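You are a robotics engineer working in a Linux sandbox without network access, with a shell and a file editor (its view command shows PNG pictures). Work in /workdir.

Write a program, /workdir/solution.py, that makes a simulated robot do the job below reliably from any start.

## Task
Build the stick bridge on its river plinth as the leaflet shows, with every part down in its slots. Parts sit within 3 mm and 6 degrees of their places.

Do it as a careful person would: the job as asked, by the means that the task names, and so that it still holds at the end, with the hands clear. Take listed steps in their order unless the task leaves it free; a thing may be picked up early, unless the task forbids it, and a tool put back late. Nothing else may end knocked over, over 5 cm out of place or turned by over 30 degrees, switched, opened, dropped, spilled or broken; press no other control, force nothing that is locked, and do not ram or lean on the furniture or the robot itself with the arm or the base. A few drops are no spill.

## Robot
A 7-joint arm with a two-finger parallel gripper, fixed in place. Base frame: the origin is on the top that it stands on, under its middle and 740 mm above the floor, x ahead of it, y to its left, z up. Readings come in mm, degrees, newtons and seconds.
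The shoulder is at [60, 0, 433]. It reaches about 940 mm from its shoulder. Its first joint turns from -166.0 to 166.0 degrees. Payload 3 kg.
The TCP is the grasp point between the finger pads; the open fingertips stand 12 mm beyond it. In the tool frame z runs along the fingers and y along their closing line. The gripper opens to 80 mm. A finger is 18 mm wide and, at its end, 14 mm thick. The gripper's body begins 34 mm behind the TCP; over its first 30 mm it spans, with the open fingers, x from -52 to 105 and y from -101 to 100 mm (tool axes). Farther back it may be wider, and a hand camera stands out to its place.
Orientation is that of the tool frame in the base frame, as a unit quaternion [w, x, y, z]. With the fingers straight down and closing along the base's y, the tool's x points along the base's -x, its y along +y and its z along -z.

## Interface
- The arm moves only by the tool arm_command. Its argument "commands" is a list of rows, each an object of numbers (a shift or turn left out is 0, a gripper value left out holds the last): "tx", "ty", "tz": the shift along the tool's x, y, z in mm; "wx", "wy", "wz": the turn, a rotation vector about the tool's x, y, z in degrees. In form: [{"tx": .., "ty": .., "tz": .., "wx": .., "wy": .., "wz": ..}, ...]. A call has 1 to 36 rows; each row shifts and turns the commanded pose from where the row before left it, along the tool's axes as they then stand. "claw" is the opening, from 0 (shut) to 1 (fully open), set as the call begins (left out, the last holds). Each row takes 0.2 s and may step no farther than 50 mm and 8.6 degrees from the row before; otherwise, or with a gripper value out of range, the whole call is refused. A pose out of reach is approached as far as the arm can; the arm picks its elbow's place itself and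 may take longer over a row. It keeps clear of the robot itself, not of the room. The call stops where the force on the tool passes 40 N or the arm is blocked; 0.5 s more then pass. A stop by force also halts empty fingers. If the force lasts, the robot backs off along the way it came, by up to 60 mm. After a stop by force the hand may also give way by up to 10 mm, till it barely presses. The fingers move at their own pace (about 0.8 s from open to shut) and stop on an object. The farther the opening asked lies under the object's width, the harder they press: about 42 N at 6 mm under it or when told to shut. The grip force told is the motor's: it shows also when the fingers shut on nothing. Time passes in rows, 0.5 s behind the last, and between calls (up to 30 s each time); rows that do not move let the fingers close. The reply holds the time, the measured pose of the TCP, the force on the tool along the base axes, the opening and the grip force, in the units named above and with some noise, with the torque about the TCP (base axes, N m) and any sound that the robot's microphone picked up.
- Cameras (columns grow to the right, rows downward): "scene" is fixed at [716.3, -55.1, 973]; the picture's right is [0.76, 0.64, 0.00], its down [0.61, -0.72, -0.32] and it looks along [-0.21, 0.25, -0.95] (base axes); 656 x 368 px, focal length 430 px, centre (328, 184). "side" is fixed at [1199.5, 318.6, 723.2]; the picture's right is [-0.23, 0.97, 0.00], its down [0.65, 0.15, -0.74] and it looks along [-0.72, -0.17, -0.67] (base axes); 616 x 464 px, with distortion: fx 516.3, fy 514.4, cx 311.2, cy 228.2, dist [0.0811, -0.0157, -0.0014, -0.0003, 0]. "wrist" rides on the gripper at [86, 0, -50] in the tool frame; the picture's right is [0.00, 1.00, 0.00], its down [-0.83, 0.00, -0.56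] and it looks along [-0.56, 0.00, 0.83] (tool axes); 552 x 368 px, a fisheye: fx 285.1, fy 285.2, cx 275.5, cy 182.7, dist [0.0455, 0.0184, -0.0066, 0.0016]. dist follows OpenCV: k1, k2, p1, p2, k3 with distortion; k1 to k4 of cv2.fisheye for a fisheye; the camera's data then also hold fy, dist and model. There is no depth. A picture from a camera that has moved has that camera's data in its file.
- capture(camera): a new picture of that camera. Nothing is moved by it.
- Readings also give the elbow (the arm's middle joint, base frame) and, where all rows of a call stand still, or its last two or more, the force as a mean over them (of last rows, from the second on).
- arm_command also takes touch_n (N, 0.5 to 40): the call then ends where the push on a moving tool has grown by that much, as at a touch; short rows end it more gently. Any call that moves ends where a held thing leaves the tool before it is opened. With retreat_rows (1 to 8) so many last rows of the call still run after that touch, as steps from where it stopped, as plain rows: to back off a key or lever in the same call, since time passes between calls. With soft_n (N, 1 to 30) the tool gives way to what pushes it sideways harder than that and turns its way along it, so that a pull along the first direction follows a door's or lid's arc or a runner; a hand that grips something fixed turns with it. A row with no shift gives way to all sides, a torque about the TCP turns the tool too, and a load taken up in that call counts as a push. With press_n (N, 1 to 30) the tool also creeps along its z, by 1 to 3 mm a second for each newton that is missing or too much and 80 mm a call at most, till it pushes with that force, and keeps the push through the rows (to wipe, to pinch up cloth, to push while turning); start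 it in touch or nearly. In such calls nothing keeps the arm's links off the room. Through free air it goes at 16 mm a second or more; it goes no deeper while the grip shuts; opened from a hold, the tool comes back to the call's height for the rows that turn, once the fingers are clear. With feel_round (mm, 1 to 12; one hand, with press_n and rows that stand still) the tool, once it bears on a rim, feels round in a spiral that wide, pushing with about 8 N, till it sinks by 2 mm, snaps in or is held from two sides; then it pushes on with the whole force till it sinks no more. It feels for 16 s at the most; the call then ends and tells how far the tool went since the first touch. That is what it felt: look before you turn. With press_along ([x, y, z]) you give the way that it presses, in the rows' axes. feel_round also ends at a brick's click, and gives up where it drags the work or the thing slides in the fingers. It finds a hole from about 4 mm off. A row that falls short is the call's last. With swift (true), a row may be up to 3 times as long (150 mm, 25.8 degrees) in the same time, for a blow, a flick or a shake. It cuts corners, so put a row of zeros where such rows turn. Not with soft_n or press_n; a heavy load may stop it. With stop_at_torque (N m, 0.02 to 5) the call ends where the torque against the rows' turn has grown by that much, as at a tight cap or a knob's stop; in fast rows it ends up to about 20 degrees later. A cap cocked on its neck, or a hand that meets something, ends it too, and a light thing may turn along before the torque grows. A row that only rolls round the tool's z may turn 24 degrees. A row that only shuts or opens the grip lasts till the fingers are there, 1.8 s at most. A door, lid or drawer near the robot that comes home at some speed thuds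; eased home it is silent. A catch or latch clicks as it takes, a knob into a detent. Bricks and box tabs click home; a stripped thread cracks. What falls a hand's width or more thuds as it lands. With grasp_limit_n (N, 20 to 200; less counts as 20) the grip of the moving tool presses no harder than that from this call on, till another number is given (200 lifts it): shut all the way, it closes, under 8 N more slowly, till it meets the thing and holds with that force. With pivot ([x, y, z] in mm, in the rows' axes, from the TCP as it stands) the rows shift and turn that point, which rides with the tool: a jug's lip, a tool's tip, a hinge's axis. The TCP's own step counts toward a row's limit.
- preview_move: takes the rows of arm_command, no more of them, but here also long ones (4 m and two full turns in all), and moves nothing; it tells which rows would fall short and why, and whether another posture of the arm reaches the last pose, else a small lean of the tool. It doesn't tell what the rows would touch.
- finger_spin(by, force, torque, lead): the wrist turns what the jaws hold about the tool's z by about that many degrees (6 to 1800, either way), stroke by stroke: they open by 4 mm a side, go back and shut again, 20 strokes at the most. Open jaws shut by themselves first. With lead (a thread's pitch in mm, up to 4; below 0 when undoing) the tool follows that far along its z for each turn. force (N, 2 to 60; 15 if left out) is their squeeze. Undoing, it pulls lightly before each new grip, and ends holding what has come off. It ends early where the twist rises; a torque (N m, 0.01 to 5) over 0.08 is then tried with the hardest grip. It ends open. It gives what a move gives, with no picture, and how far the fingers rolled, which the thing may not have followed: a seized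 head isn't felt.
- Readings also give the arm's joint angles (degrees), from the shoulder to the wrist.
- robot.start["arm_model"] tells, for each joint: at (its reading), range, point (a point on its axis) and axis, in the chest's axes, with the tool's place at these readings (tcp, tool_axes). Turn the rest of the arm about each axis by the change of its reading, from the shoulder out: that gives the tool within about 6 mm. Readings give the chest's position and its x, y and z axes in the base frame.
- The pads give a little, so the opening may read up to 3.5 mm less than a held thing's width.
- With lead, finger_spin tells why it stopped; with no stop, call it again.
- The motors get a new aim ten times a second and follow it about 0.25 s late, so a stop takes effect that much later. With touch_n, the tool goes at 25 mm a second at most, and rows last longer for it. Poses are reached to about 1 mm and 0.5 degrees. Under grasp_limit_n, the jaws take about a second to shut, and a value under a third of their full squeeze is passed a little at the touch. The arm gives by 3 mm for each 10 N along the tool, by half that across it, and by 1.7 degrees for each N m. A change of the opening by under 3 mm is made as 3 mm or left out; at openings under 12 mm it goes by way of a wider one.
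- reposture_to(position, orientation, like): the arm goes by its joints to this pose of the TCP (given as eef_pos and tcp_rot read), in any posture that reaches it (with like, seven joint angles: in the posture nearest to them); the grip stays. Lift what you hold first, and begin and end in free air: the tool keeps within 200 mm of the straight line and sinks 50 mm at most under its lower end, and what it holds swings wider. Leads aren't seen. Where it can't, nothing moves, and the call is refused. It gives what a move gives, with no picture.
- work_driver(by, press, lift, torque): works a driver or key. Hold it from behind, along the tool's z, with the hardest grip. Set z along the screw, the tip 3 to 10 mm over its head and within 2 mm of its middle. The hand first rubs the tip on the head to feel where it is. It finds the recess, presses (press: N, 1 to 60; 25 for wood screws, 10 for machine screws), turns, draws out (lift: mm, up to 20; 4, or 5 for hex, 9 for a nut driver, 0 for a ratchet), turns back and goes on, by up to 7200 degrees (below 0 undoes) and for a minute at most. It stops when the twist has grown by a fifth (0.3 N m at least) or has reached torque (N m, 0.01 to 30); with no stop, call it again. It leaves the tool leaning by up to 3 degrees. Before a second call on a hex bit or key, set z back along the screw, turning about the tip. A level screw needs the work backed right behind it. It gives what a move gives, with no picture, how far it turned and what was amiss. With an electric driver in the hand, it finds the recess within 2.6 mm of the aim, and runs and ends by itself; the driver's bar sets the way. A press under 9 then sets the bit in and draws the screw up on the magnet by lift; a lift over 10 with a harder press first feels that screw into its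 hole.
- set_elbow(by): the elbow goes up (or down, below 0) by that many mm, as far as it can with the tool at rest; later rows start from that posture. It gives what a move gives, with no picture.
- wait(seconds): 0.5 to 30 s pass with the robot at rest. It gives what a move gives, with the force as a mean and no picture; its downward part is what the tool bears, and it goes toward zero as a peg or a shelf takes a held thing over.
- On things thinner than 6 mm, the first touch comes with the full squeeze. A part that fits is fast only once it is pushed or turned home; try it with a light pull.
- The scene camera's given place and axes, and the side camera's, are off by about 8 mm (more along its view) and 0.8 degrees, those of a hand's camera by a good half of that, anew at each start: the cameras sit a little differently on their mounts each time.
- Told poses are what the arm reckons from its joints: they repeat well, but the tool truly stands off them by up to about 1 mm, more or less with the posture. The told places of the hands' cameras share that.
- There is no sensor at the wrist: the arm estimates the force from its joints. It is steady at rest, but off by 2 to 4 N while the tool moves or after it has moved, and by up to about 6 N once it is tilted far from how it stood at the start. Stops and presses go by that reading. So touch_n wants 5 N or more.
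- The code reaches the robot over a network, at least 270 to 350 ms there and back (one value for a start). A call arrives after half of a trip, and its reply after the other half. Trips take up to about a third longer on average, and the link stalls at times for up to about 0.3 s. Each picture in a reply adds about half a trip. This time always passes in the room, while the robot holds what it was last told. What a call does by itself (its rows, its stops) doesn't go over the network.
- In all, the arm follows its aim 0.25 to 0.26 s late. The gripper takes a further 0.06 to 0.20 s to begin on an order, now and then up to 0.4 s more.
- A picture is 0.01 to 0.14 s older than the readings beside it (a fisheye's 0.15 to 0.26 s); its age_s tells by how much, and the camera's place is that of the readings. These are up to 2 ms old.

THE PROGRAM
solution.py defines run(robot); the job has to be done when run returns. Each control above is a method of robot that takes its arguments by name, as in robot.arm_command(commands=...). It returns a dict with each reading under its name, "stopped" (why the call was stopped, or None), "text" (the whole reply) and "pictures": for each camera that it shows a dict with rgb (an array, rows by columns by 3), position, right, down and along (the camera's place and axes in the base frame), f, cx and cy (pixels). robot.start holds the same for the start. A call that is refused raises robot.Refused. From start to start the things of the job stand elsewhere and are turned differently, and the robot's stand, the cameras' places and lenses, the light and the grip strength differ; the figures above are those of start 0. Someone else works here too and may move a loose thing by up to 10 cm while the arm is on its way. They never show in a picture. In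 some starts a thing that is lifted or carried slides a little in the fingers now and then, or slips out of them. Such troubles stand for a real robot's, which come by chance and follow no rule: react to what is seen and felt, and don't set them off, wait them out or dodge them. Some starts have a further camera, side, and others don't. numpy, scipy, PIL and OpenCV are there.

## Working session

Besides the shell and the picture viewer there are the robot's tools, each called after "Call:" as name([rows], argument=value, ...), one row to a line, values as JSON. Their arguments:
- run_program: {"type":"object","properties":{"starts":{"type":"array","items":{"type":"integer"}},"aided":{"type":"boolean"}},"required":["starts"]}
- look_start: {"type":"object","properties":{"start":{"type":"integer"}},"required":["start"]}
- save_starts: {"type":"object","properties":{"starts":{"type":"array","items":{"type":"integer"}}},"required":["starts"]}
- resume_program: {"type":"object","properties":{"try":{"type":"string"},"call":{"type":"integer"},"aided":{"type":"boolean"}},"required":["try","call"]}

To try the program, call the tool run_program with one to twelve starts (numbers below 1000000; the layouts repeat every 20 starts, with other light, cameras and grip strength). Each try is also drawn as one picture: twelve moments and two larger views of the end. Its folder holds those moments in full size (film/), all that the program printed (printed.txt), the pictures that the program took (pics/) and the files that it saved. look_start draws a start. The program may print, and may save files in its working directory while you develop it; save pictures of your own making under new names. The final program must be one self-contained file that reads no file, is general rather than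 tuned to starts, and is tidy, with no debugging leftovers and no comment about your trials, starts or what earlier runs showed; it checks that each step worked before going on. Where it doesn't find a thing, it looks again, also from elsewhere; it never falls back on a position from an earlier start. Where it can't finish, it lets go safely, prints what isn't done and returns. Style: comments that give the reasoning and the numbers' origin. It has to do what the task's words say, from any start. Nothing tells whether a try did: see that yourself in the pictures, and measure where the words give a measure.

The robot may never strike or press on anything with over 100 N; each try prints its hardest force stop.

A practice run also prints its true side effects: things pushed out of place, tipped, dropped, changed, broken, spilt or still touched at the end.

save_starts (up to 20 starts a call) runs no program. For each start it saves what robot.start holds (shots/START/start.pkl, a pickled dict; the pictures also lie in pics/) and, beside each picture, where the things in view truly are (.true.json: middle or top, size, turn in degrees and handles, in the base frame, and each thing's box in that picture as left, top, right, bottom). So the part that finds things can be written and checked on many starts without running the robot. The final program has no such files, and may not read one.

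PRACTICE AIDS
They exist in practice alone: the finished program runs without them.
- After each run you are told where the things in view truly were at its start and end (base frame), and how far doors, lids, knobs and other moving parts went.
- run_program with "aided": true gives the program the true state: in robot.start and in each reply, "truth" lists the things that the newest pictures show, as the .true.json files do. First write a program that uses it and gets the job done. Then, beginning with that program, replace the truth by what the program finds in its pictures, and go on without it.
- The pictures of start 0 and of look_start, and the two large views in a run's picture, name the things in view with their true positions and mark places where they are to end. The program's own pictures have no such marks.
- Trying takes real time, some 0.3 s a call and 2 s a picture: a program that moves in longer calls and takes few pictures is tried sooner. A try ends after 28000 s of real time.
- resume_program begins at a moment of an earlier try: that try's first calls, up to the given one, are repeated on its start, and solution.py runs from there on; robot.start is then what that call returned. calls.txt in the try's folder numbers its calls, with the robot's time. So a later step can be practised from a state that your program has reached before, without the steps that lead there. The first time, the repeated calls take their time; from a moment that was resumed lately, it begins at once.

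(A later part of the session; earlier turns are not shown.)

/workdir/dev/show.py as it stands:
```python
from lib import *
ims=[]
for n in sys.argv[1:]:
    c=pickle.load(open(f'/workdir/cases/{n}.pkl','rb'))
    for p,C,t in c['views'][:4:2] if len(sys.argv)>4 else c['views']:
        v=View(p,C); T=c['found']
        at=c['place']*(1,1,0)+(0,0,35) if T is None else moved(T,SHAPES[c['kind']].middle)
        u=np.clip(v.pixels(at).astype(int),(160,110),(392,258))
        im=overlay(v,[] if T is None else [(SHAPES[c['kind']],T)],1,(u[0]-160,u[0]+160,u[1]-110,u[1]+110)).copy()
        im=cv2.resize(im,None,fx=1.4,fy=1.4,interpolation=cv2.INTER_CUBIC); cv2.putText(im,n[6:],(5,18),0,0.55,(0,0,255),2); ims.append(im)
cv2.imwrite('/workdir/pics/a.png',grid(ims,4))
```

```bash
cd /workdir && cat src/e_scene.py
```

```text
# -------------------------------------------------------------------------- what is on the table

class Part:
    """A part of the kit where it was last seen, and the slot that it sits in, if any."""

    def __init__(self, kind, T):
        self.kind, self.shape, self.T, self.slot = kind, SHAPES[kind], T, None

    def __str__(self):
        return f'{self.kind} at {pose_name(self.T)}'


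class Slot:
    """A part's place in the plinth's frame, how deep it goes in, and where other slots bear it."""

    def __init__(self, kind, place, yaw, depth, bearers=()):
        self.kind, self.T, self.depth, self.bearers = kind, pose(place, (0, 0, yaw)), depth, bearers
        self.part = None

    def __str__(self):
        return f'{self.kind} at {pose_name(self.T)} of the plinth'


def bridge_slots():
    """The leaflet's steps, in its order."""
    seat = POCKET_Z + PIER_SEAT
    piers = [Slot('pier', (x, 0, POCKET_Z), 90, 7) for x in (-2 * BAY, 0, 2 * BAY)]
    decks = [Slot('deck', (x, 0, seat), 0, 10, pair) for x, pair in ((-BAY, piers[:2]), (BAY, piers[1:]))]
    trusses = [Slot('truss', (0, y, seat), 0, 10, piers) for y in (TRUSS_Y, -TRUSS_Y)]
    ties = [Slot('tie', (x, 0, seat + TRUSS_TOP - TIE_TEETH), 90, 7, trusses) for x in (0, -BAY, BAY)]
    return piers + decks + trusses + ties


def like(T, other):
    """Of a part's two equal poses, the one that is turned like the other pose."""
    return T if T[:3, 0] @ other[:3, 0] > 0 else T @ HALF_TURN


def misfit(shape, T, goal):
    """How far the corners of a placed shape lie from those at its goal, along the base axes."""
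    return moved(like(T, goal), shape.corners) - moved(goal, shape.corners)


# What shows of each part from above: its colour, a level in it, and its half sizes at that level.
LOOKS = {'tie': ('yellow', 12, 48, 6), 'deck': ('wood', 8, 55, 25), 'pier': ('wood', 30, 42, 11),
         'truss': ('wood', TRUSS_TOP - 3, 90, 4)}
RACK_Z, RACK_TOP = BOARD_Z + 8, BOARD_Z + 17
LEAFLET_TOP = 265
LYING = (3, 3, 0.3, 0.2, 0.2, 3)      # how far a fit may shift and turn a part that lies level
# A right fit finds 0.45 to 1 of its edges, a wrong one under 0.4. From afar a right one may find as
# few as 0.3, so there the colour has to agree as well.
LIKELY, SURE = 0.3, 0.4


class Scene:
    """Finds the plinth and the parts, and keeps track of them."""

    def __init__(self, robot, arm):
        self.robot, self.arm = robot, arm
        self.plinth = None
        self.parts, self.racks, self.slots = [], [], bridge_slots()
        self.last_seen = []       # where parts were that have since gone missing

    def placed(self, but=None):
        """All known things as placed shapes."""
        return [(SHAPES['plinth'], self.plinth), *((p.shape, p.T) for p in self.parts if p is not but)]

    def built(self):
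        """The plinth and what sits in it."""
        return [(SHAPES['plinth'], self.plinth), *((p.shape, p.T) for p in self.parts if p.slot)]

    def fixtures(self):
        return [(BOARD, self.plinth), (STAND, np.eye(4)), *self.racks]

    def loose(self):
        return [p for p in self.parts if not p.slot]

    def missing(self, kind):
        return sum(s.kind == kind for s in self.slots) - sum(p.kind == kind for p in self.parts)

    def headroom(self, points):
        """How far points lie over the slope behind the board that is left to the leaflet.

        The leaflet's foot is farther back than the board's edge, and it leans away at over 35 degrees.
        """
        _, y, z = np.moveaxis(moved(inv(self.plinth), points), -1, 0)
        return z - np.clip((y - BOARD.high[1]) / 0.7, -50, LEAFLET_TOP)

    def fixed_view(self, camera='scene'):
        picture = self.robot.capture(camera=camera)['pictures'][camera]
        return View(picture, camera_pose(picture))

    # The plinth, and the camera's mount.

    def spot_plinth(self, view, plan):
        """The pose of the largest patch of paint, if it is about the plinth's size."""
        layer = plan.layer([view], 'paint', BOARD_Z + 11)
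        score, T = plan.matches(layer, [SHAPES['plinth'].corners], 1)[0]
        return raised(T, BOARD_Z) if score > 0.35 else None     # a plinth in full view scores 0.7

    def find_plinth(self):
        """Finds the plinth in a room camera or from one of several places, and goes over it."""
        arm, table = self.arm, Plan(pose((400, 0, 0)), 700, 900, 5)
        high = max(arm.tool[2, 3], 330)       # over the leaflet, which stands 265 mm tall
        arm.move(raised(arm.tool, high - arm.tool[2, 3]), opening=FULL_OPENING)
        views = [View(p, camera_pose(p)) for p in self.robot.start['pictures'].values()]
        for bearing in (0, 50, -50, None):
            for T in (self.spot_plinth(view, table) for view in views):
                if T is not None:
                    arm.move(tool_pose((*T[:2, 3], 330), heading(T[:3, 3] - SHOULDER) + 105, 15))
                    view = arm.look()
                    T = self.spot_plinth(view, Plan(T, 300, 300, 3))
                    if T is not None:
                        self.plinth, share = locate(SHAPES['plinth'], T, [view], [], 8, 3,
                                                    (8, 8, 8, 1, 1, 3))
                        if share > SURE:
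                            return view
            if bearing is not None:
                place = moved(pose(SHOULDER * (1, 1, 0), (0, 0, bearing)), np.array([400, 0, 400]))
                arm.move(tool_pose(place, bearing, 15))
                views = [arm.look(), self.fixed_view()]
        raise Stuck('the plinth was not found')

    def calibrate(self, overview):
        """Measures the camera's mount and the plinth's pose, from four sides; gives the views.

        An error of the mount turns with the hand while the plinth stays, so the two come apart.
        """
        arm, shape, views = self.arm, SHAPES['plinth'], []
        outward = heading(self.plinth[:3, 3] - SHOULDER)
        for roll, lean, z in ((105, 0, 170), (185, 20, 170), (15, 20, 150), (-75, -10, 170)):
            arm.move(tool_pose((*self.plinth[:2, 3], z), outward + roll, lean))
            views.append(arm.look())
        sights = [locate(shape, self.plinth, [view], [], 16, 1.5, (5, 5, 8, 1, 1, 2))[0] for view in views]

        def plinth(x):
            return self.plinth @ pose(x[6:9], x[9:])

        def seen_in(view, x):
            """Where the plinth shows to a camera that is taken to sit on its told mount."""
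            return view.camera @ inv(view.camera @ pose(x[:3], x[3:6])) @ plinth(x)

        # The plinth lies level on the board; the arm's own reckoning is good to 1 mm.
        self.plinth = pose((*self.plinth[:2, 3], BOARD_Z), (0, 0, heading(self.plinth[:3, 0])))
        spread = np.array([6, 6, 6, 0.7, 0.7, 0.7, 10, 10, 0.3, 0.1, 0.1, 2])
        rough = least_squares(lambda x: np.concatenate(
            [misfit(shape, T, seen_in(view, x))[:8].ravel() for view, T in zip(views, sights)]
            + [x / spread]), np.zeros(12), loss='soft_l1').x
        x, share = adjust([(shape, np.eye(4))], views, lambda x, view: seen_in(view, rough + x),
                          spread, [])
        if share < SURE:
            raise Stuck("the pictures of the plinth don't agree")
        x += rough
        self.plinth, arm.mount = plinth(x), arm.mount @ pose(x[:3], x[3:6])
        views.append(overview)
        for view in views:
            view.camera = view.tool @ arm.mount
        # The plinth's y is to point at the leaflet: that is the side with less board.
        plan = Plan(self.plinth, 300, 250, 5)
        if np.sum(plan.layer(views, 'board', BOARD_Z) * plan.y) > 0:
            self.plinth = self.plinth @ HALF_TURN
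        debug('calibrated', x, share, pose_name(self.plinth), heading(self.plinth[:3, 0]))
        return views

    def register(self, view, others):
        """Corrects a view by what is built; gives the arm's error there, which changes with posture."""
        frame = pose(view.tool[:3, 3])
        error, share = fit_group(self.built(), frame, [view], others, (0.7, 0.7, 0.7, 0.1, 0.1, 0.2))
        debug('  registered', vec(inv(frame) @ error @ frame), share)
        if share < SURE:
            return np.eye(4)
        view.camera = inv(error) @ view.camera
        view.blockers = [(shape, inv(error) @ T) for shape, T in view.blockers]
        return error

    # The parts.

    def search(self, kind, views):
        """Adds the parts of this kind that the pictures show and that aren't known yet."""
        colour, level, length, width = LOOKS[kind]
        shape, plan = SHAPES[kind], Plan(self.plinth, 480, 300, 2)
        for rest in (RACK_Z, BOARD_Z) if kind in RACKS else (BOARD_Z,):
            if not self.missing(kind):
                break
            layer = plan.layer(views, colour, rest + level, self.placed()[1:])
            outline = box((-length, length), (-width, width), (0,))
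            for score, T in plan.matches(layer, [outline], self.missing(kind) + 3):
                if self.missing(kind) and score > 0.2:
                    T, share = pin_down(shape, raised(T, rest), views, self.placed(), LYING)
                    filled = np.concatenate([view.filled(shape, T, colour, self.placed()) for view in views])
                    debug('  candidate', kind, score, vec(inv(self.plinth) @ T), share, np.mean(filled))
                    if share > LIKELY and np.mean(filled) > 0.85 \
                            and not any(overlap(shape, T, *other) for other in self.placed()):
                        self.parts.append(Part(kind, T))
                        self.racks += [(RACKS[kind], T)] if rest == RACK_Z else []

    def hunt(self, kind, place, views):
        """Adds a part that lies in any way near a place; tells whether there was one."""
        shape, colour = SHAPES[kind], LOOKS[kind][0]
        alike = [p for p in self.parts if colour == 'wood' or p.kind == kind]       # ties are wood too
        space = Space(place, 120 + shape.radius, views, colour, [(p.shape, p.T) for p in alike],
                      [(p.shape, p.T) for p in self.parts if p not in alike],
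                      [(SHAPES['plinth'], self.plinth), *self.fixtures()], self.plinth)
        T, share = space.find(shape)
        debug('HUNT', kind, vec(inv(self.plinth) @ T), share)
        for view in views:
            keep(view, [*self.placed(), (shape, T)])
        if share > SURE:
            self.parts.append(Part(kind, T))
        return share > SURE

    def refresh(self, place, views):
        """Measures the loose parts near a place anew, for a falling part may have knocked them."""
        for part in self.loose():
            if part.shape.distance(moved(inv(part.T), np.array([[*place[:2], part.T[2, 3]]])))[0] < 120:
                T, share = locate(part.shape, part.T, views, self.placed(part), 6, 8, LYING)
                debug('  refreshed', part, vec(inv(part.T) @ T), share)
                part.T = T
                if share < LIKELY:
                    self.forget([part])

    def forget(self, parts):
        for part in parts:
            self.parts.remove(part)
            self.last_seen.append(part.T[:3, 3])
            if part.slot:
                part.slot.part = None

    def gone(self, view):
        """The loose parts that this picture should show, and doesn't."""
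        seen = [(p, view.filled(p.shape, p.T, LOOKS[p.kind][0], self.placed(p))) for p in self.loose()]
        return [p for p, filled in seen if len(filled) > 40 and filled.mean() < 0.6]

    def check_seat(self, part, slot, views):
        """Measures a part that was let go in a slot; if it is down in its place, it counts as built."""
        errors = [self.register(view, [(part.shape, part.T)]) for view in views]
        goal, others = like(self.goal(slot), part.T), self.placed(part)
        poses = [goal @ pose((x, y, z), (0, a, 0)) for x, y, z, a in itertools.product(
            either_way(3, 1), either_way(2, 1), range(8), either_way(4, 60 / part.shape.radius))]
        part.T, share = best_fit(part.shape, poses, 1, views, others, (2, 2, 2, 3, 2, 2), goal)
        height = misfit(part.shape, part.T, goal)[:, 2].max()
        debug('  placed' if share > LIKELY and height < 2 else 'UNSEATED', slot, vec(inv(goal) @ part.T), height, share)
        for view in views:
            keep(view, self.placed())
        if share < LIKELY or height > 2:
            return False
        # Down on its seat it lies level, but a truss may lean in its slots.
        x, y, _ = moved(inv(goal), part.T[:3, 3])
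        lean, _, yaw = turn_of(inv(goal) @ part.T) * (part.kind == 'truss', 0, 1)
        spread = (1, 1, 0.1, 2 if part.kind == 'truss' else 0.1, 0.05, 1)
        part.T, share = fit(part.shape, goal @ pose((x, y, 0), (lean, 0, yaw)), views, others, spread, goal)
        debug('   level', vec(inv(goal) @ part.T), share)
        part.slot, slot.part = slot, part
        # The plinth has play in its cleats, and the pushes shift it.
        shift = np.mean([moved(error, goal[:3, 3]) - goal[:3, 3] for error in errors], axis=0) * (1, 1, 0)
        self.plinth = pose(shift) @ self.plinth
        for built in self.parts:
            built.T = pose(shift) @ built.T if built.slot else built.T
        return True

    def displaced(self, views):
        """The built parts that aren't where they were; one that bears another is known by that one."""
        for view in views:
            self.register(view, [(p.shape, p.T) for p in self.loose()])
        covered = {bearer for slot in self.slots if slot.part for bearer in slot.bearers}
        found = []
        for part in (slot.part for slot in self.slots if slot.part and slot not in covered):
            T, share = fit(part.shape, part.T, views, self.placed(part), (2, 2, 2, 2, 2, 2))
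            debug('  inspected', part.slot, vec(inv(part.T) @ T), share)
            if share < LIKELY or np.abs(misfit(part.shape, T, part.T)).max() > 2.5:
                found.append(part)
        return found

    def goal(self, slot):
        """A slot's pose, shifted and turned along with the parts that bear it."""
        planned = self.plinth @ slot.T
        if not slot.bearers:
            return planned
        contacts, shifts = [], []
        for bearer in slot.bearers:
            # The two cross at right angles, and meet at the height of the bearer's seat.
            at = bearer.T[:3, 3] + bearer.T[:3, 0] * (bearer.T[:3, 0] @ (slot.T - bearer.T)[:3, 3])
            at = moved(self.plinth, np.array([*at[:2], slot.T[2, 3] + 5]))
            drawn = self.plinth @ bearer.T
            contacts.append(moved(inv(planned), at)[0])
            shifts.append((moved(like(bearer.part.T, drawn) @ inv(drawn), at) - at) @ planned[:3, :3])
        shift = np.mean(shifts, axis=0)
        slope = np.polyfit(contacts, np.array(shifts)[:, 1], 1)[0]
        return planned @ pose((*shift[:2], 0), (0, 0, np.degrees(slope)))
```

```bash
cd /workdir && sed -n 1,260p src/f_job.py
```

```text
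# ---------------------------------------------------------------------------------------- the job

# Each pad touches with two rows of lands, 0.5 to 6.5 and 10.5 to 17.5 mm above the fingertip. A hold
# closes across a part. It is a place along the part and the height of the fingertips on it, chosen so
# that the lands meet wood: a pier by its body, or high by its posts where the hand must pass over a
# truss; a truss between its lugs, so far toward the camera that this sees the bottom chord past the end
# of the top one. For a part that has fallen over there follow its turn about its length and the width
# that is held, which on a part on its side is counted from its underside.
HOLDS = {'pier': [(0, 11.5), (15, 11.5), (-15, 11.5), (33, 28), (-33, 28), (30, 11.5), (-30, 11.5),
                  (33, -8, 90, 40), (-33, -8, 90, 40), (25, -18.5, 180, 22), (-25, -18.5, 180, 22)],
         'deck': [(0, -4.5), (15, -4.5), (-15, -4.5), (0, 3), (27, -4.5), (-27, -4.5), (35, 3), (-35, 3),
                  (45, -6, 180, 50), (-45, -6, 180, 50), (0, -6, 180, 50)],
         'truss': [(-BAY / 2, TRUSS_TOP - 13), (BAY / 2 + 1, TRUSS_TOP - 13), (30, -1.5, 90, TRUSS_TOP),
                   (-30, -1.5, 90, TRUSS_TOP), (BAY / 2, -1.5, 90, 9), (-BAY / 2, -1.5, 90, 9)],
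         'tie': [(0, 5), (10, 5), (-10, 5), (33, 5), (-33, 5),
                 (33, -4, 90, 13), (-33, -4, 90, 13), (33, -11, 180, 12)]}
# A pinch closes along a part, on a pair of its posts, lugs or teeth, with one land at a corner of each
# pad. The hand can turn far only about its closing line, so this is what rolls a fallen part upright.
# Given are the land's middle, the width there, and leans of the hand from the part's z, the best first.
PINCHES = {'pier': [((x, 7, 36.5), 16, (45, 55, 70, 90, 30, 15, 0, 110)) for x in (34, -34)],
           'deck': [],
           'truss': [((x, 1, 67), 24, (45, 60, 30, 90)) for x in (0, BAY, -BAY)],
           'tie': [((x, 0, 2.3), 22, (90, 180)) for x in (33, -33)]}
# How a part can be left on the board: its turn at rest, and how far it may be tipped from that and how
# high it may be when it is let go. A pier and a tie rock back on to their feet from up to 35 degrees.
RESTS = {'pier': [((0, 0, 0), 0, 0), ((0, 0, 0), 20, 0), ((0, 90, 0), 0, 0), ((90, 0, 0), 0, 0)],
         'deck': [((0, 0, 0), 0, 0), ((0, 90, 0), 0, 0), ((180, 0, 0), 0, 0)],
         'truss': [((90, 0, 0), 0, 0)],
         'tie': [((0, 0, 0), 0, 0), ((90, 0, 0), 0, 0), ((0, 0, 0), 20, 35), ((90, 0, 0), 20, 35)]}
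IN_HAND = (2, 1, 2, 0.7, 2, 0.7)      # the pads fix a part but for sliding and swinging between them
SWINGS = [pose((0, 0, 5), (0, a, 0)) for a in (-15, 15)]      # the room left for that on the way
NUDGES = ((0, 0), (0, 0), (0, 1.3), (0, -1.3), (2, 0), (-2, 0))      # of the aim, try after try
SHOVE = 60
MOST_STEPS = 40


class Grip:
    """A way to take a part: the tool's pose on it, and whether the part can go into its slot so.

    The open fingers may come twisted or canted against the part, which they square as they close.
    """

    def __init__(self, on_part, width, cost, final, twist=0, cant=0):
        self.on_part, self.width, self.cant, self.final = on_part, width, cant, final and not cant
        self.cost = cost + 2 * abs(twist) + 4 * abs(cant)
        a = np.radians(abs(twist) + abs(cant))
        self.opening = round(width / np.cos(a) + (30 if cant else 2 * PAD_HALF_WIDTH) * np.tan(a) + 12)
        # Canted, the hand goes so much deeper that the higher finger still has its hold.
        canted = pose((0, 0, 4 + width / 2 * np.sin(a) * bool(cant)), (cant, 0, 0)) @ pose((0, 0, -4))
        self.approach = pose(on_part[:3, 3], (0, 0, twist)) @ pose(-on_part[:3, 3]) @ on_part @ canted


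def holds(kind):
    for (rank, hold), flip, lean in itertools.product(enumerate(HOLDS[kind]), (0, 180), either_way(40, 10)):
        along, tip, *fallen = hold
        roll, width = fallen or (0, 2 * SHAPES[kind].high[1])
        a = np.radians(lean)
        height = tip - abs(lean) / 12 * (tip > 4) + PAD_TIP * np.cos(a) + PAD_HALF_WIDTH * abs(np.sin(a))
        on_part = pose(turn=(-roll, 0, 0)) @ pose((0, -width / 2 * (roll == 90), 0), (0, 0, flip)) \
            @ tool_pose((along, 0, height), 0, lean)
        # Only an upright tie is light and low enough to be turned by the fingers. With the camera
        # leaning far down, it would see the part end-on and measure it too badly for a slot.
        twists = either_way(45 * (kind == 'tie' and not roll), 15)
        for same in EQUALS if roll == 90 else EQUALS[:1]:
            for twist, cant in [*((a, 0) for a in twists), *((0, a) for a in (12, -12, 24, -24))]:
                yield Grip(same @ on_part, round(width), 6 * rank + abs(lean),
                           not roll and lean >= -10, twist, cant)


def pinches(kind):
    for middle, width, leans in PINCHES[kind]:
        for (rank, lean), flip, land in itertools.product(enumerate(leans), (0, 180), (5.5, -5.5)):
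            on_part = tool_pose(middle, 90, lean) @ pose(turn=(0, 0, flip)) @ pose((land, 0, 3.5 - PAD_TIP))
            yield from (Grip(same @ on_part, width, 60 + 6 * rank, kind == 'truss') for same in EQUALS)


@functools.cache
def grips(kind):
    """The holds and pinches with which the open hand is clear of the part itself."""
    part = SHAPES[kind], np.eye(4)
    return [grip for grip in (*holds(kind), *pinches(kind)) if grip.opening <= FULL_OPENING
            and clearance(HAND, grip.approach, *part) > 3 and clearance(fingers(grip.opening), grip.approach, *part) > 0.3]


# One move of a part: the grips to choose from, the goals, and the gap that the hand is to keep there.
# A goal is a pair of poses: where the part is let go, and where it then rests.
Stage = collections.namedtuple('Stage', 'grips goals gap')


def backed(tool, distance):
    """The pose this far up from a part that is between the fingers, along the faces of the pads."""
    return pose(distance * unit((0, 0, 1) - tool[2, 1] * tool[:3, 1])) @ tool


def in_reach(tool):
    """A quick test before the arm is asked: the wrist's middle is within 719 mm of the shoulder."""
    back = tool[:3, 3] - 207 * tool[:3, 2] - SHOULDER
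    aside = 88 * unit(back - (back @ tool[:3, 2]) * tool[:3, 2])
    return 215 < np.linalg.norm(back - aside) < 712 and abs(roll_of(tool)) < 160


class Builder:
    """Takes the parts to their slots."""

    def __init__(self, robot):
        self.arm = Arm(robot)
        self.scene = Scene(robot, self.arm)
        self.load, self.held = None, None      # the part in the fingers, and its pose in the tool frame
        self.grip, self.origin = None, None    # how that part was taken, and from where
        self.failed_grips = set()

    # Getting about.

    def fits(self, tool, opening, part=None, gap=2.5):
        """Whether the arm may get to a pose with a gap to all things; the fingers may touch the part."""
        if tool[2, 2] > -0.25 or abs(tool[2, 1]) > 0.6 or not in_reach(tool):
            return False
        scene, pads, skin = self.scene, fingers(opening), moved(tool, HAND.skin)
        return min(skin[:, 2].min(), scene.headroom(skin).min()) > gap and moved(tool, pads.corners)[:, 2].min() > 1 \
            and all(clearance(HAND, tool, *thing) > gap and clearance(pads, tool, *thing) > finger_gap
                    for things, finger_gap in ((scene.fixtures(), 0.5), (scene.placed(part), 1.5))
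                    for thing in things)

    def arch(self, start, goal):
        """The lowest arch, from over start to over goal, on which hand and load clear all by 8 mm."""
        points = [HAND.skin, fingers(FULL_OPENING).skin[::2], fingers(0).corners]
        if self.load:
            points += [moved(swing @ self.held, self.load.shape.skin[::5]) for swing in SWINGS]
        path = [start, *steps(start, goal, 15, 6)]
        swept = np.array([moved(T, np.vstack(points)) - (0, 0, T[2, 3]) for T in path])
        needed = np.maximum(RACK_TOP + 8 - swept[..., 2], -self.scene.headroom(swept))
        things = [(*thing, 12) for thing in [*self.scene.placed(self.load), (STAND, np.eye(4))]]
        # Someone may have moved a loose pier by 100 mm since it was last seen.
        things += [(p.shape, p.T, 110) for p in self.scene.loose() if p.kind == 'pier' and p is not self.load]
        for shape, T, margin in things:
            level = pose((*T[:2, 3], 0), (0, 0, heading(T[:3, 0])))
            corners, flat = moved(inv(level) @ T, shape.corners), moved(inv(level), swept)
            over = np.all(((flat > corners.min(0) - margin) & (flat < corners.max(0) + margin))[..., :2], -1)
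            needed[over] = np.maximum(needed, corners[:, 2].max() + 8 - flat[..., 2])[over]
        heights = maximum_filter1d(needed.max(1), 3)
        heights[[0, -1]] = np.maximum(heights[[0, -1]], (start[2, 3], goal[2, 3]))
        bends = [0]
        while bends[-1] < len(path) - 1:        # as a string lies that is drawn tight over these heights
            rise = heights[bends[-1] + 1:] - heights[bends[-1]]
            bends.append(bends[-1] + 1 + np.argmax((rise - 1) / np.arange(1, len(rise) + 1)))
        return [raised(path[k], heights[k] - path[k][2, 3]) for k in bends]

    def travel(self, goal, opening=None):
        """Goes up, over and down. Where the arm falls short of that way, it begins anew from there."""
        for _ in range(3):
            up, *over = self.arch(self.arm.tool, goal)
            for leg in ([up], over, [goal]):
                if max(apart(self.arm.tool, leg[-1])) > 2:
                    free = self.arm.move(*leg, opening=opening)
                    self.check_load()
                    if not free:
                        raise Retry(f'the arm was stopped: {self.arm.stopped}')
                    if max(apart(self.arm.tool, leg[-1])) > 6:
                        debug('SHORT', vec(inv(leg[-1]) @ self.arm.tool))
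                        break
            else:
                return
        raise Retry(f"the arm doesn't get to {pose_name(goal)}")

    def look_round(self, place, height=170, count=4):
        """Pictures of a place from above, from up to so many sides."""
        arm, views = self.arm, []
        arm.move(raised(arm.tool, max(height - arm.tool[2, 3], 0)), opening=FULL_OPENING)
        # Where the arm can't stand over the place, it looks from nearer the plinth.
        stands = [(pose((*(place + (self.scene.plinth[:3, 3] - place) * share)[:2], height)), back, lean)
                  for share, back, lean in ((0, 45, 0), (0, 0, 20), (0.25, 0, 20), (0.5, 0, 20))]
        first = roll_of(arm.tool)
        for roll in sorted((-135, -45, 45, 135), key=lambda roll: abs(roll - first)):
            yaw = heading(place - SHOULDER) + MID_ROLL + roll
            poses = (at @ pose(turn=(0, 0, yaw)) @ tool_pose((-back, 0, 0), 0, lean) for at, back, lean in stands)
            T = next((T for T in poses if self.fits(T, FULL_OPENING, gap=10) and arm.reaches([T])), None)
            if T is not None and len(views) < count:
                with contextlib.suppress(Retry):
                    self.travel(T)
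                views.append(arm.look())
        return views

    # Keeping track.

    def on_board(self, *xs):
        return [moved(self.scene.plinth, np.array([x, BOARD.middle[1], 0])) for x in xs]

    def find_kit(self, views):
        """Finds the parts where the kit has laid them out, upright and level."""
        for count in (1, 3):
            if any(map(self.scene.missing, LOOKS)):
                for place in self.on_board(230, -230):
                    views += self.look_round(place, 200, count)
                for kind in LOOKS:
                    self.scene.search(kind, views)
        debug('parts', *self.scene.loose())

    def find_strays(self):
        """Finds the missing parts: where they were last, or else anywhere on the board.

        Nothing is carried while a part is missing, for it may lie just where the load is to go.
        """
        scene = self.scene
        elsewhere = self.on_board(0, 150, -150, 300, -300)
        while any(map(scene.missing, LOOKS)):
            if not scene.last_seen and not elsewhere:
                raise Stuck('not found: ' + ', '.join(filter(scene.missing, LOOKS)))
            place = (scene.last_seen or elsewhere).pop(0)
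            if views := self.look_round(place):
                scene.refresh(place, views)
                for kind in LOOKS:
                    while scene.missing(kind) and scene.hunt(kind, place, views):
                        pass
        scene.last_seen = []

    def lose(self, parts, why):
        self.scene.forget(parts)
        raise Retry(why)

    def check_load(self):
        if self.load and self.arm.opening < self.grip.width - 3.6:      # the pads give up to 3.5 mm
            part, self.load = self.load, None
            part.T = self.arm.tool @ self.held
            self.lose([part], f'the {part} slipped out of the fingers')

    def inspect(self):
        """Checks that what is built is still in place."""
        if any(slot.part for slot in self.scene.slots):
            parts = self.scene.displaced(self.look_round(self.scene.plinth[:3, 3], 200))
            if parts:
                self.lose(parts, 'out of place: ' + ', '.join(map(str, parts)))

    # Taking.

    def ways(self, part, start, stage):
        """The grips that take a part from a pose to a stage, each with the numbers of such goals."""
        def effort(tool):
            """Turning costs some, and so does a lean; leaning outward, the wrist is near its dead point."""
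            return abs(roll_of(tool)) / 20 + 20 * max(tool[:2, 2] @ unit((tool[:3, 3] - SHOULDER)[:2]), 0)

        for grip in sorted(stage.grips, key=lambda grip: grip.cost + effort(start @ grip.approach)):
            take = start @ grip.approach
            if grip not in self.failed_grips and self.fits(take, grip.opening, part):
                puts = [release @ grip.on_part for release, _ in stage.goals]
                costs = [abs(roll_of(put) - roll_of(take) / 2) + np.linalg.norm(put[:3, 3] - take[:3, 3]) / 5
                         + 100 * put[2, 2] + 5 * effort(put) for put in puts]
                yield from ((grip, k) for k in np.argsort(costs) if self.fits(puts[k], grip.width + 12, part, stage.gap))

    def plan(self, part, start, stage, *later):
        """The grip and the goal of the first such way that the arm says it can go, and go on from."""
        goes_on = functools.cache(lambda k: not later or self.plan(part, stage.goals[k][1], later[0]))
        for grip, group in itertools.groupby(self.ways(part, start, stage), lambda way: way[0]):
            take = start @ grip.approach
            down_and_up = [backed(take, 60), take, raised(take, 60)]
            for _, k in itertools.islice(group, 8):
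                put = stage.goals[k][0] @ grip.on_part
                if self.arm.reaches([*down_and_up, raised(put, 60), put]):
                    if goes_on(k):
```

```bash
cd /workdir && sed -n 260,500p src/f_job.py; cat dev/tail.py dev/drop.py
```

```text
                    if goes_on(k):
                        return grip, stage.goals[k]
                elif not self.arm.reaches(down_and_up):
                    break
        return None

    def places(self, part):
        """Goals in the roomiest spots of the board. On its front row a lying truss juts over the edge."""
        scene, shape = self.scene, part.shape
        things = [*scene.placed(part), *scene.racks]
        spots = moved(scene.plinth, box(range(-300, 301, 60), np.arange(BOARD.low[1] + 25, 0, 45), (0,)))
        room = np.min([other.distance(moved(inv(T), spots)) for other, T in things], axis=0)
        spots = spots[np.argsort(np.linalg.norm(spots - scene.plinth[:3, 3], axis=1) / 5 - np.minimum(room, 70))]
        goals = []
        for spot, yaw, (turn, tip, fall) in itertools.product(spots[:6], range(0, 360, 30), RESTS[part.kind]):
            at = pose(spot, (0, 0, heading(scene.plinth[:3, 0]) + yaw))
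            release, rest = (at @ pose(turn=(a, 0, 0)) @ pose(turn=turn) @ pose(-shape.middle) for a in (tip, 0))
            release, rest = (raised(T, z - moved(T, shape.corners)[:, 2].min())
                             for T, z in ((release, BOARD_Z + fall), (rest, BOARD_Z)))
            if all(clearance(shape, rest, *other) > 10 for other in things):
                goals += [(release @ same, rest @ same) for same in EQUALS]
        return goals

    def take(self, part, grip):
        """Looks at the part closely and grips it."""
        arm, scene = self.arm, self.scene
        debug('TAKE', part, vec(grip.on_part), vec(inv(grip.on_part) @ grip.approach)[3:])
        self.failed_grips.add(grip)
        self.travel(backed(part.T @ grip.approach, 45), grip.opening)
        view = arm.look()
        T, share = locate(part.shape, part.T, [view], scene.placed(part), 6, 5, LYING)
        debug('  close look', vec(inv(part.T) @ T), share)
        gone = {*scene.gone(view), *([part] if share < SURE else [])}
        if gone:
            self.failed_grips.remove(grip)
            self.lose(gone, 'moved: ' + ', '.join(map(str, gone)))
        part.T = T
        take = part.T @ grip.approach
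        arm.move(backed(take, 16))
        arm.move(take, touch_n=8)
        arm.settle(take, 0.7)
        if apart(arm.tool, take)[0] < 2.5:
            arm.set_opening(0)
        debug('  gripped', arm.opening, vec(inv(take) @ arm.tool))
        if not grip.width - 3.6 < arm.opening < (grip.width + 1.5 if grip.final else grip.opening - 8):
            arm.set_opening(grip.opening)
            self.lose([part], f'the fingers missed the {part}')
        self.failed_grips.remove(grip)
        # The pads have centred the part and squared it to themselves.
        held = inv(arm.tool) @ part.T if np.allclose(grip.approach, grip.on_part) else inv(grip.on_part)
        squared = turn_of(held @ grip.on_part) * (1, 0, 1)
        held = pose(turn=-squared) @ held
        held[1, 3] = inv(grip.on_part)[1, 3]
        self.load, self.held, self.grip, self.origin = part, held, grip, part.T

    # Setting down.

    def see_load(self):
        """Measures the part in the fingers against what is built; gives the arm's error."""
        self.check_load()
        view, part, scene = self.arm.look(), self.load, self.scene
        error = scene.register(view, [(part.shape, view.tool @ self.held)])
        tool, others = inv(error) @ view.tool, scene.placed(part)
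        for step in (1.5, 4):       # a wider search only where the part isn't found close by
            slides = [tool @ pose((x, 0, z), (0, a, 0)) @ self.held for x, z, a in itertools.product(
                either_way(4 * step, step), either_way(4 * step, step), either_way(6 * step, step))]
            part.T, share = best_fit(part.shape, slides, step, [view], others, IN_HAND, tool)
            if share > SURE:
                break
        slide = vec(inv(tool) @ part.T @ inv(self.held))
        debug('SLIDE' if np.abs(slide).max() > 2 or share < 0.5 else '  in hand', part.kind, slide, share)
        keep(view, scene.placed())
        self.held = inv(tool) @ part.T
        return error

    def lower(self, goal, depth):
        """Lowers the load into a slot that is so deep, till it is under the rim."""
        arm, part = self.arm, self.load
        hover = depth + 6 + part.shape.radius / 6       # clear even if the part has swung by 10 degrees
        self.travel(raised(goal @ inv(self.held), hover))
        for nudge in NUDGES:
            for _ in range(3):
                put = self.see_load() @ goal @ pose((*nudge, 0)) @ inv(self.held)
                miss, tilt = apart(arm.tool, raised(put, hover))
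                if miss < 5 and tilt < 1.5:
                    break
                arm.move(raised(put, hover))
            arm.settle(raised(put, depth + 2))
            self.check_load()
            arm.move(raised(put, -1.5), shift=1.2, touch_n=8)     # slowly: at speed a graze reads as a touch
            debug('  pushed to', vec(inv(put) @ arm.tool), arm.force)
            self.see_load()
            off = misfit(part.shape, part.T, goal)
            debug('  seat', off.min(0), off.max(0))
            if off[:, 2].max() < depth - 1:
                return
            debug('AGAIN', part, off[:, 2].min(), off[:, 2].max())
            arm.move(raised(put, hover), shift=10)
        raise Retry(f"the {part.kind} doesn't go in")

    def let_go(self):
        """Opens a little and lifts off. The arm is too stiff to follow a bevel, but a freed part does."""
        self.arm.set_opening(self.grip.width + 12)
        self.load = None
        self.arm.move(backed(self.arm.tool, 45), shift=15)

    def set_down(self, height):
        """Lowers the tool to a height, or till the load touches something, and lets go."""
        self.arm.move(raised(self.arm.tool, height - self.arm.tool[2, 3]), shift=3, touch_n=8)
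        self.load.T = self.arm.tool @ self.held
        self.let_go()

    def put_down(self, goal):
        put = goal @ inv(self.held)
        self.travel(raised(put, 25))
        self.arm.settle(raised(put, 15))
        self.set_down(put[2, 3])

    def put_back(self):
        """Returns a load to where it was taken, or else sets it down on what is below."""
        with contextlib.suppress(Retry):
            if self.load:
                self.put_down(self.origin)
        if self.load:
            self.set_down(0)

    def look_across(self, part):
        """A picture of a part from its side."""
        place = moved(part.T, part.shape.middle) + (0, 0, 110)
        poses = [tool_pose(place, heading(part.T[:3, 1]) + flip, lean) for lean in (0, 15) for flip in (0, 180)]
        for T in sorted(poses, key=lambda T: abs(roll_of(T)) > 110):
            if self.fits(T, FULL_OPENING, gap=10):
                with contextlib.suppress(Retry):
                    self.travel(T, FULL_OPENING)
                break
        return self.arm.look()

    # The whole.

    def insert(self, part, grip, slot, goal):
        self.take(part, grip)
        self.lower(goal, slot.depth)
        self.let_go()
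        if not self.scene.check_seat(part, slot, [self.arm.look(), self.look_across(part)]):
            raise Retry(f'the {slot} is not down in its slots')

    def relay(self, part, last):
        """Leaves a part on the board so that it needs a move less to its slot; tells if there was a way."""
        places, stages = self.places(part), [last]
        plain = [grip for grip in grips(part.kind) if not grip.cant]
        for _ in range(3):
            goals = [place for place in places if any(self.ways(part, place[1], stages[0]))]
            debug('  relay goals', len(goals), len(places))
            if plan := self.plan(part, part.T, Stage(grips(part.kind), goals, 6), *stages):
                grip, (release, rest) = plan
                self.take(part, grip)
                debug('RELAY', vec(grip.on_part), vec(inv(self.scene.plinth) @ release))
                self.put_down(release)
                if max(apart(release, rest)) > 1:       # it has yet to settle
                    self.scene.forget([part])
                return True
            stages.insert(0, Stage(plain, goals, 6))
        return False

    def shove(self, part):
        """Pushes a part that no grip gets at toward more room, with shut fingers; tells if it could."""
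        arm, scene = self.arm, self.scene
        things, middle = [*scene.placed(part), *scene.racks], moved(part.T, part.shape.middle)
        heights = moved(part.T, part.shape.corners)[:, 2]
        open_board = moved(scene.plinth, np.array([0, -125, 0]))      # the strip in front of the plinth

        def room(shift):
            return min(clearance(part.shape, pose(shift) @ part.T, *thing) for thing in things)

        ways = [pose(turn=(0, 0, a))[:3, 0] for a in range(0, 360, 10)]
        ways = [way for way in ways if min(room(s * way) for s in range(5, SHOVE + 1, 5)) > -3
                and over_board(moved(inv(scene.plinth), middle + SHOVE * way), -15)]
        ways.sort(key=lambda way: np.linalg.norm(middle + SHOVE * way - open_board) / 5 - room(SHOVE * way))
        for way, z, yaw, lean in itertools.product(
                ways, np.arange(heights.min() + 2, heights.max() - 2, 4), range(0, 360, 45), (0, 20)):
            line = [tool_pose((*(middle + s * way)[:2], z), heading(way) + yaw, lean) @ pose((0, 0, -PAD_TIP))
                    for s in range(-160, SHOVE, 5)]
            first = next((k for k, T in enumerate(line) if clearance(fingers(0), T, part.shape, part.T) < 0), 0)
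            line = line[max(first - 2, 0):first + SHOVE // 5]
            if first > 1 and self.fits(line[0], 0) and all(self.fits(T, 0, part) for T in line) \
                    and arm.reaches([raised(line[0], 40), line[0], line[-1]]):
                debug('SHOVE', part, way, z, yaw, lean)
                self.travel(raised(line[0], 40), 0)
                if arm.move(line[0], touch_n=8):
                    arm.move(line[-1], shift=4, touch_n=8)
                arm.move(raised(arm.tool, 40))
                part.T = pose(SHOVE * way) @ part.T
                scene.forget([part])
                return True
        return False

    def work_on(self, slot):
        """Fills a slot, or else brings a part for it nearer to where it can be taken well."""
        scene, goal = self.scene, self.scene.goal(slot)
        parts = sorted((p for p in scene.loose() if p.kind == slot.kind), key=lambda p: apart(p.T, goal)[0])
        # A part that has fallen on to the plinth or the bridge is in the way of the others.
        parts = [p for p in parts if any(clearance(p.shape, p.T, *b) < 15 for b in scene.built())] or parts
        last = Stage([g for g in grips(slot.kind) if g.final], [(goal @ same,) * 2 for same in EQUALS], 2.5)
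        for (low, high), part in itertools.product(itertools.pairwise((0, 1, 15, 45, np.inf)), parts):
            if plan := self.plan(part, part.T, last._replace(grips=[g for g in last.grips if low <= g.cost < high])):
                grip, (goal, _) = plan
                return self.insert(part, grip, slot, goal)
        if not any(self.relay(part, last) for part in parts) and not any(map(self.shove, parts)):
            raise Stuck(f'no part can be brought to the {slot}')

    def build(self):
        scene, upset = self.scene, False
        self.find_kit(scene.calibrate(scene.find_plinth()))
        for _ in range(MOST_STEPS):
            try:
                self.put_back()
                self.find_strays()
                slot = next((slot for slot in scene.slots if not slot.part), None)
                if upset or not slot:
                    self.inspect()
                if not slot:
                    return
                upset = False
                self.work_on(slot)
            except Retry as why:
                debug('RETRY', why)
                upset = True
        raise Stuck('too many steps went wrong')


def run(robot):
    builder = Builder(robot)
    try:
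        builder.build()
    except Stuck as why:
        print('Not done:', why)
    builder.put_back()
    builder.arm.move(raised(builder.arm.tool, 100))


# ---- development aids
import pickle, time, traceback
np.set_printoptions(suppress=True, linewidth=200, precision=2)
LOG, KEPT, QUIET = [], [], ('TAKE', 'SLIDE', 'RELAY', 'HUNT', 'SHORT', 'AGAIN')
def vec(T): return np.r_[T[:3, 3], turn_of(T)].round(2)
def debug(*a):
    line = [f'[{len(LOG)}]', *(f'{x:.2f}' if isinstance(x, (float, np.floating)) else x for x in a)]
    with open('debug.txt', 'a') as f: print(*line, file=f)
    if str(a[0]).isupper() and a[0] not in QUIET: print(*line)
def keep(view, things, *_):
    at = next(i + 1 for i, (n, k, r) in enumerate(LOG) if n == 'capture' and any(p is view.picture for p in r['pictures'].values()))
    names = {id(s): k for k, s in SHAPES.items()}
    KEPT.append((at, view.camera.copy(), [(names[id(s)], T.copy()) for s, T in things]))
class Recorder:
    def __init__(self, robot):
        self.robot, self.start, self.Refused = robot, robot.start, robot.Refused
    def __getattr__(self, name):
        def call(**kw):
            r = getattr(self.robot, name)(**kw)
            LOG.append((name, kw, r))
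            if name not in ('capture', 'preview_move') and (r.get('stopped') or 'sound' in r.get('text', '')):
                debug('     !', name, str(r.get('stopped'))[:60], r.get('sound', ''), r.get('ft_force'))
            return r
        return call
plain_run = run
def run(robot):
    t0 = time.process_time()
    try:
        plain_run(Recorder(robot))
    except Exception:
        print(traceback.format_exc())
    ts = [r['t'] for n, k, r in LOG if 't' in r]
    print('calls', len(LOG), 'pictures', sum(n == 'capture' for n, k, r in LOG), 'previews', sum(n == 'preview_move' for n, k, r in LOG), 't', ts[-1:], 'cpu', round(time.process_time() - t0))
    pickle.dump((robot.start, LOG, KEPT), open('log.pkl', 'wb'))


# ---- practice harness: lets parts fall on the way, to exercise the recovery
DROPS = dict(pier=0, deck=0, truss=2, tie=0); CANT = 0.35
_travel = Builder.travel
_rng = None
def travel(self, goal, opening=None):
    global _rng
    if _rng is None: _rng = np.random.default_rng(int(abs(self.arm.mount[0, 3]) * 1e4))
    p = self.load
    if p and DROPS[p.kind] and self.grip.final and getattr(self, '_fresh', 0) != sum(bool(s.part) for s in self.scene.slots) + 1:
        self._fresh = sum(bool(s.part) for s in self.scene.slots) + 1
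        DROPS[p.kind] -= 1
        up, *over = self.arch(self.arm.tool, goal)
        self.arm.move(up)
        path, T = [], up
        for g in over:
            path += steps(T, g, 40, 8.4); T = g
        k = int(_rng.integers(0, len(path)))
        if _rng.random() < CANT and p.kind in ('pier',):
            T = raised(path[k], 15) @ pose(turn=(_rng.choice((-1, 1)) * 33, 0, 0))
            if self.fits(T, 40, p): path = path[:k] + [raised(path[k], 15), T]; k += 2
        if k: self.arm.move(*path[:k])
        self.arm.move(*(path[k:k + 3] or [self.arm.tool]), opening=self.grip.width + 25)
        self.arm.move(raised(self.arm.tool, 40))
        self.arm.set_opening(0)
        self.check_load()
    return _travel(self, goal, opening)
Builder.travel = travel
_work = Builder.work_on
def work_on(self, slot):
    if not any(DROPS.values()) and slot.kind not in KINDS: raise Stuck('harness done')
    return _work(self, slot)
KINDS = [k for k in DROPS if DROPS[k]]
Builder.work_on = work_on
```

```bash
cd /workdir && ls runs | tail -8; grep -n -v -E "registered|hunt|candidate|refreshed|level|relay goals" runs/025_start100/debug.txt | tail -60 | cut -c1-200; cat snap.py show.py
```

```text
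024_start106
024_start109
024_start111
024_start115
025_start100
025_start101
025_start106
025_start109
77:[126]   in hand deck [-0.01 -0.33  0.01  0.02 -0.    0.57] 0.60
78:[126]   seat [-0.37 -1.19 -0.61] [ 1.31  0.51 -0.31]
81:[131]   placed deck at (-57, 0, 34) of the plinth [-0.33 -0.51  0.53  1.04 -0.32 -0.1 ] 1.29 0.68
83:[132] TAKE deck at (719, 326, 26) [  0.    0.    7.5   0.  180.    0. ] [0. 0. 0.]
84:[134]   close look [ 0.95  0.23 -0.13 -0.02 -0.08  0.76] 0.62
85:[137]   gripped 49.60 [ 0.08 -0.15  0.24  0.28  0.12  0.32]
87:[141]   in hand deck [-0.05 -0.15 -1.51 -0.26  0.37  0.36] 0.70
88:[144]      ! arm_command stopped in row 12: the force on the tool changed by as much   [-0.7, -1.0, 1.8]
89:[144]   pushed to [-0.47 -0.11 -0.7   0.22  0.11 -0.12] [-0.7 -1.   1.8]
91:[145]   in hand deck [ 0.02 -0.07  0.01 -0.42 -0.03 -0.03] 0.70
92:[145]   seat [ 0.24 -0.11  0.37] [0.58 0.22 0.71]
95:[150]   placed deck at (57, 0, 34) of the plinth [-0.4  -0.2   0.44  0.81 -0.07  0.11] 0.86 0.67
97:[151] TAKE truss at (357, 73, 26) [-28.5   0.   60.5   0.  180.    0. ] [0. 0. 0.]
98:[153]   close look [ 1.81 -0.83  0.43  0.07 -0.21 -0.13] 0.57
99:[159]   gripped 5.00 [ 0.62  0.23  0.42  0.03 -0.15  0.05]
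100:[164] RETRY the truss at (421, 207, 149) slipped out of the fingers
106:[177] HUNT truss [-147.61   -3.05   18.42   60.47  -98.58  -78.63] 0.68
111:[190]   inspected deck at (-57, 0, 34) of the plinth [-0.22  0.2  -0.02 -0.09 -0.41 -0.18] 0.59
112:[190]   inspected deck at (57, 0, 34) of the plinth [ 0.33  0.19  0.24 -0.2  -0.23  0.07] 0.56
114:[192] TAKE truss at (379, 148, 37) [28.5  12.85  4.5  89.   15.69 15.69] [0. 0. 0.]
115:[194]   close look [ 0.12  0.03 -0.44 -0.   -0.09  0.08] 0.75
116:[198]   gripped 8.20 [-0.06 -0.58 -0.65  0.03  0.04 -0.11]
117:[198] RELAY [28.5  12.85  4.5  89.   15.69 15.69] [  15.25 -143.58    3.57   87.71  -23.49  -23.54]
118:[209] TAKE truss at (311, 28, 26) [-28.5   0.   60.5   0.  180.    0. ] [0. 0. 0.]
119:[212]   close look [ 0.39 -0.6   0.28 -0.1  -0.04 -0.24] 0.58
120:[216]   gripped 5.20 [ 0.39  0.26 -0.09  0.13  0.24 -0.17]
122:[220] SLIDE truss [ 0.23 -0.2   0.94  0.14  2.95 -0.08] 0.66
124:[222]   in hand truss [ 0.06  0.06 -0.3  -0.14 -0.15 -0.08] 0.66
125:[225]   pushed to [-0.17  0.25 -0.15  0.21  0.02  0.2 ] [-1.2 -1.8  6.2]
127:[226]   in hand truss [ 0.15 -0.03 -0.4  -0.03 -0.09 -0.  ] 0.64
128:[226]   seat [-0.72 -0.64  0.67] [-0.12 -0.15  1.02]
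131:[231]   placed truss at (0, 33, 34) of the plinth [-0.24 -0.22  0.42 -0.1  -0.02 -0.14] 0.48 0.57
133:[232] TAKE truss at (594, 163, 22) [ 57.     3.12  76.9  100.84 100.84 -41.77] [-0. -0.  0.]
134:[234]   close look [-0.09 -0.58 -0.48  0.07  0.13 -0.09] 0.76
135:[237]   gripped 22.70 [-0.18  0.16  0.06  0.06  0.14 -0.15]
136:[242] RETRY the truss at (567, 89, 114) slipped out of the fingers
142:[255] HUNT truss [ -65.12 -188.95    3.3   -63.85   77.07  -76.89] 0.68
147:[268]   inspected deck at (-57, 0, 34) of the plinth [-0.09  0.2  -0.13  0.33 -0.28 -0.09] 0.63
148:[268]   inspected deck at (57, 0, 34) of the plinth [ 0.14  0.06  0.15  0.75 -0.3  -0.01] 0.60
149:[268]   inspected truss at (0, 33, 34) of the plinth [-0.05 -0.02  0.16 -0.01  0.03 -0.03] 0.55
150:[269] TAKE truss at (569, 74, 22) [  57.     -3.12   76.9  -100.84  100.84   41.77] [-0. -0.  0.]
151:[271]   close look [ 0.34 -0.39  0.14  0.09  0.04  0.03] 0.72
152:[274]   gripped 0.00 [-0.11  0.06  0.28  0.08  0.21 -0.35]
153:[275] RETRY the fingers missed the truss at (570, 74, 22)
159:[288] HUNT truss [-189.04 -284.98   89.41   56.55  163.88  -22.68] 0.00
165:[301] HUNT truss [ -25.72 -247.53  116.44  168.64  -45.67   -8.29] 0.00
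171:[314] HUNT truss [-112.41   17.49   63.83    1.03  -20.41 -132.31] 0.28
177:[327] HUNT truss [ 33.29 -70.16 113.99  73.15  97.53  76.54] 0.54
182:[340]   inspected deck at (-57, 0, 34) of the plinth [-0.11  0.18 -0.14  0.24 -0.32 -0.09] 0.64
183:[340]   inspected deck at (57, 0, 34) of the plinth [-0.01  0.09  0.23  0.03 -0.37  0.02] 0.62
184:[340]   inspected truss at (0, 33, 34) of the plinth [-0.06 -0.04  0.11 -0.01  0.05 -0.02] 0.56
185:[341] TAKE truss at (555, 228, 132) [  0.     5.61  76.01  90.73  90.73 -52.38] [-0.  0.  0.]
186:[344]   close look [-0.33  0.26  0.35 -0.42 -4.38  1.45] 0.10
187:[344] RETRY moved: truss at (555, 228, 132)
193:[357] HUNT truss [ -94.59 -257.75  127.41  154.78  -86.64   11.46] 0.00
199:[370] HUNT truss [ -64.32 -275.84  102.26 -152.46   89.33   -2.49] 0.00
205:[383] HUNT truss [  39.5  -262.27  118.39 -152.91   77.22   -7.15] 0.00
211:[396] HUNT truss [ 29.05  28.14  88.75 153.66  -3.5    2.19] 0.25
220:[409] HUNT truss [  55.11  -10.    119.05   23.87 -174.52    9.97] 0.22
226:[423] HUNT truss [-37.49  -3.81 101.86 166.44 -10.16   8.09] 0.12cat: snap.py: No such file or directory
cat: show.py: No such file or directory
```

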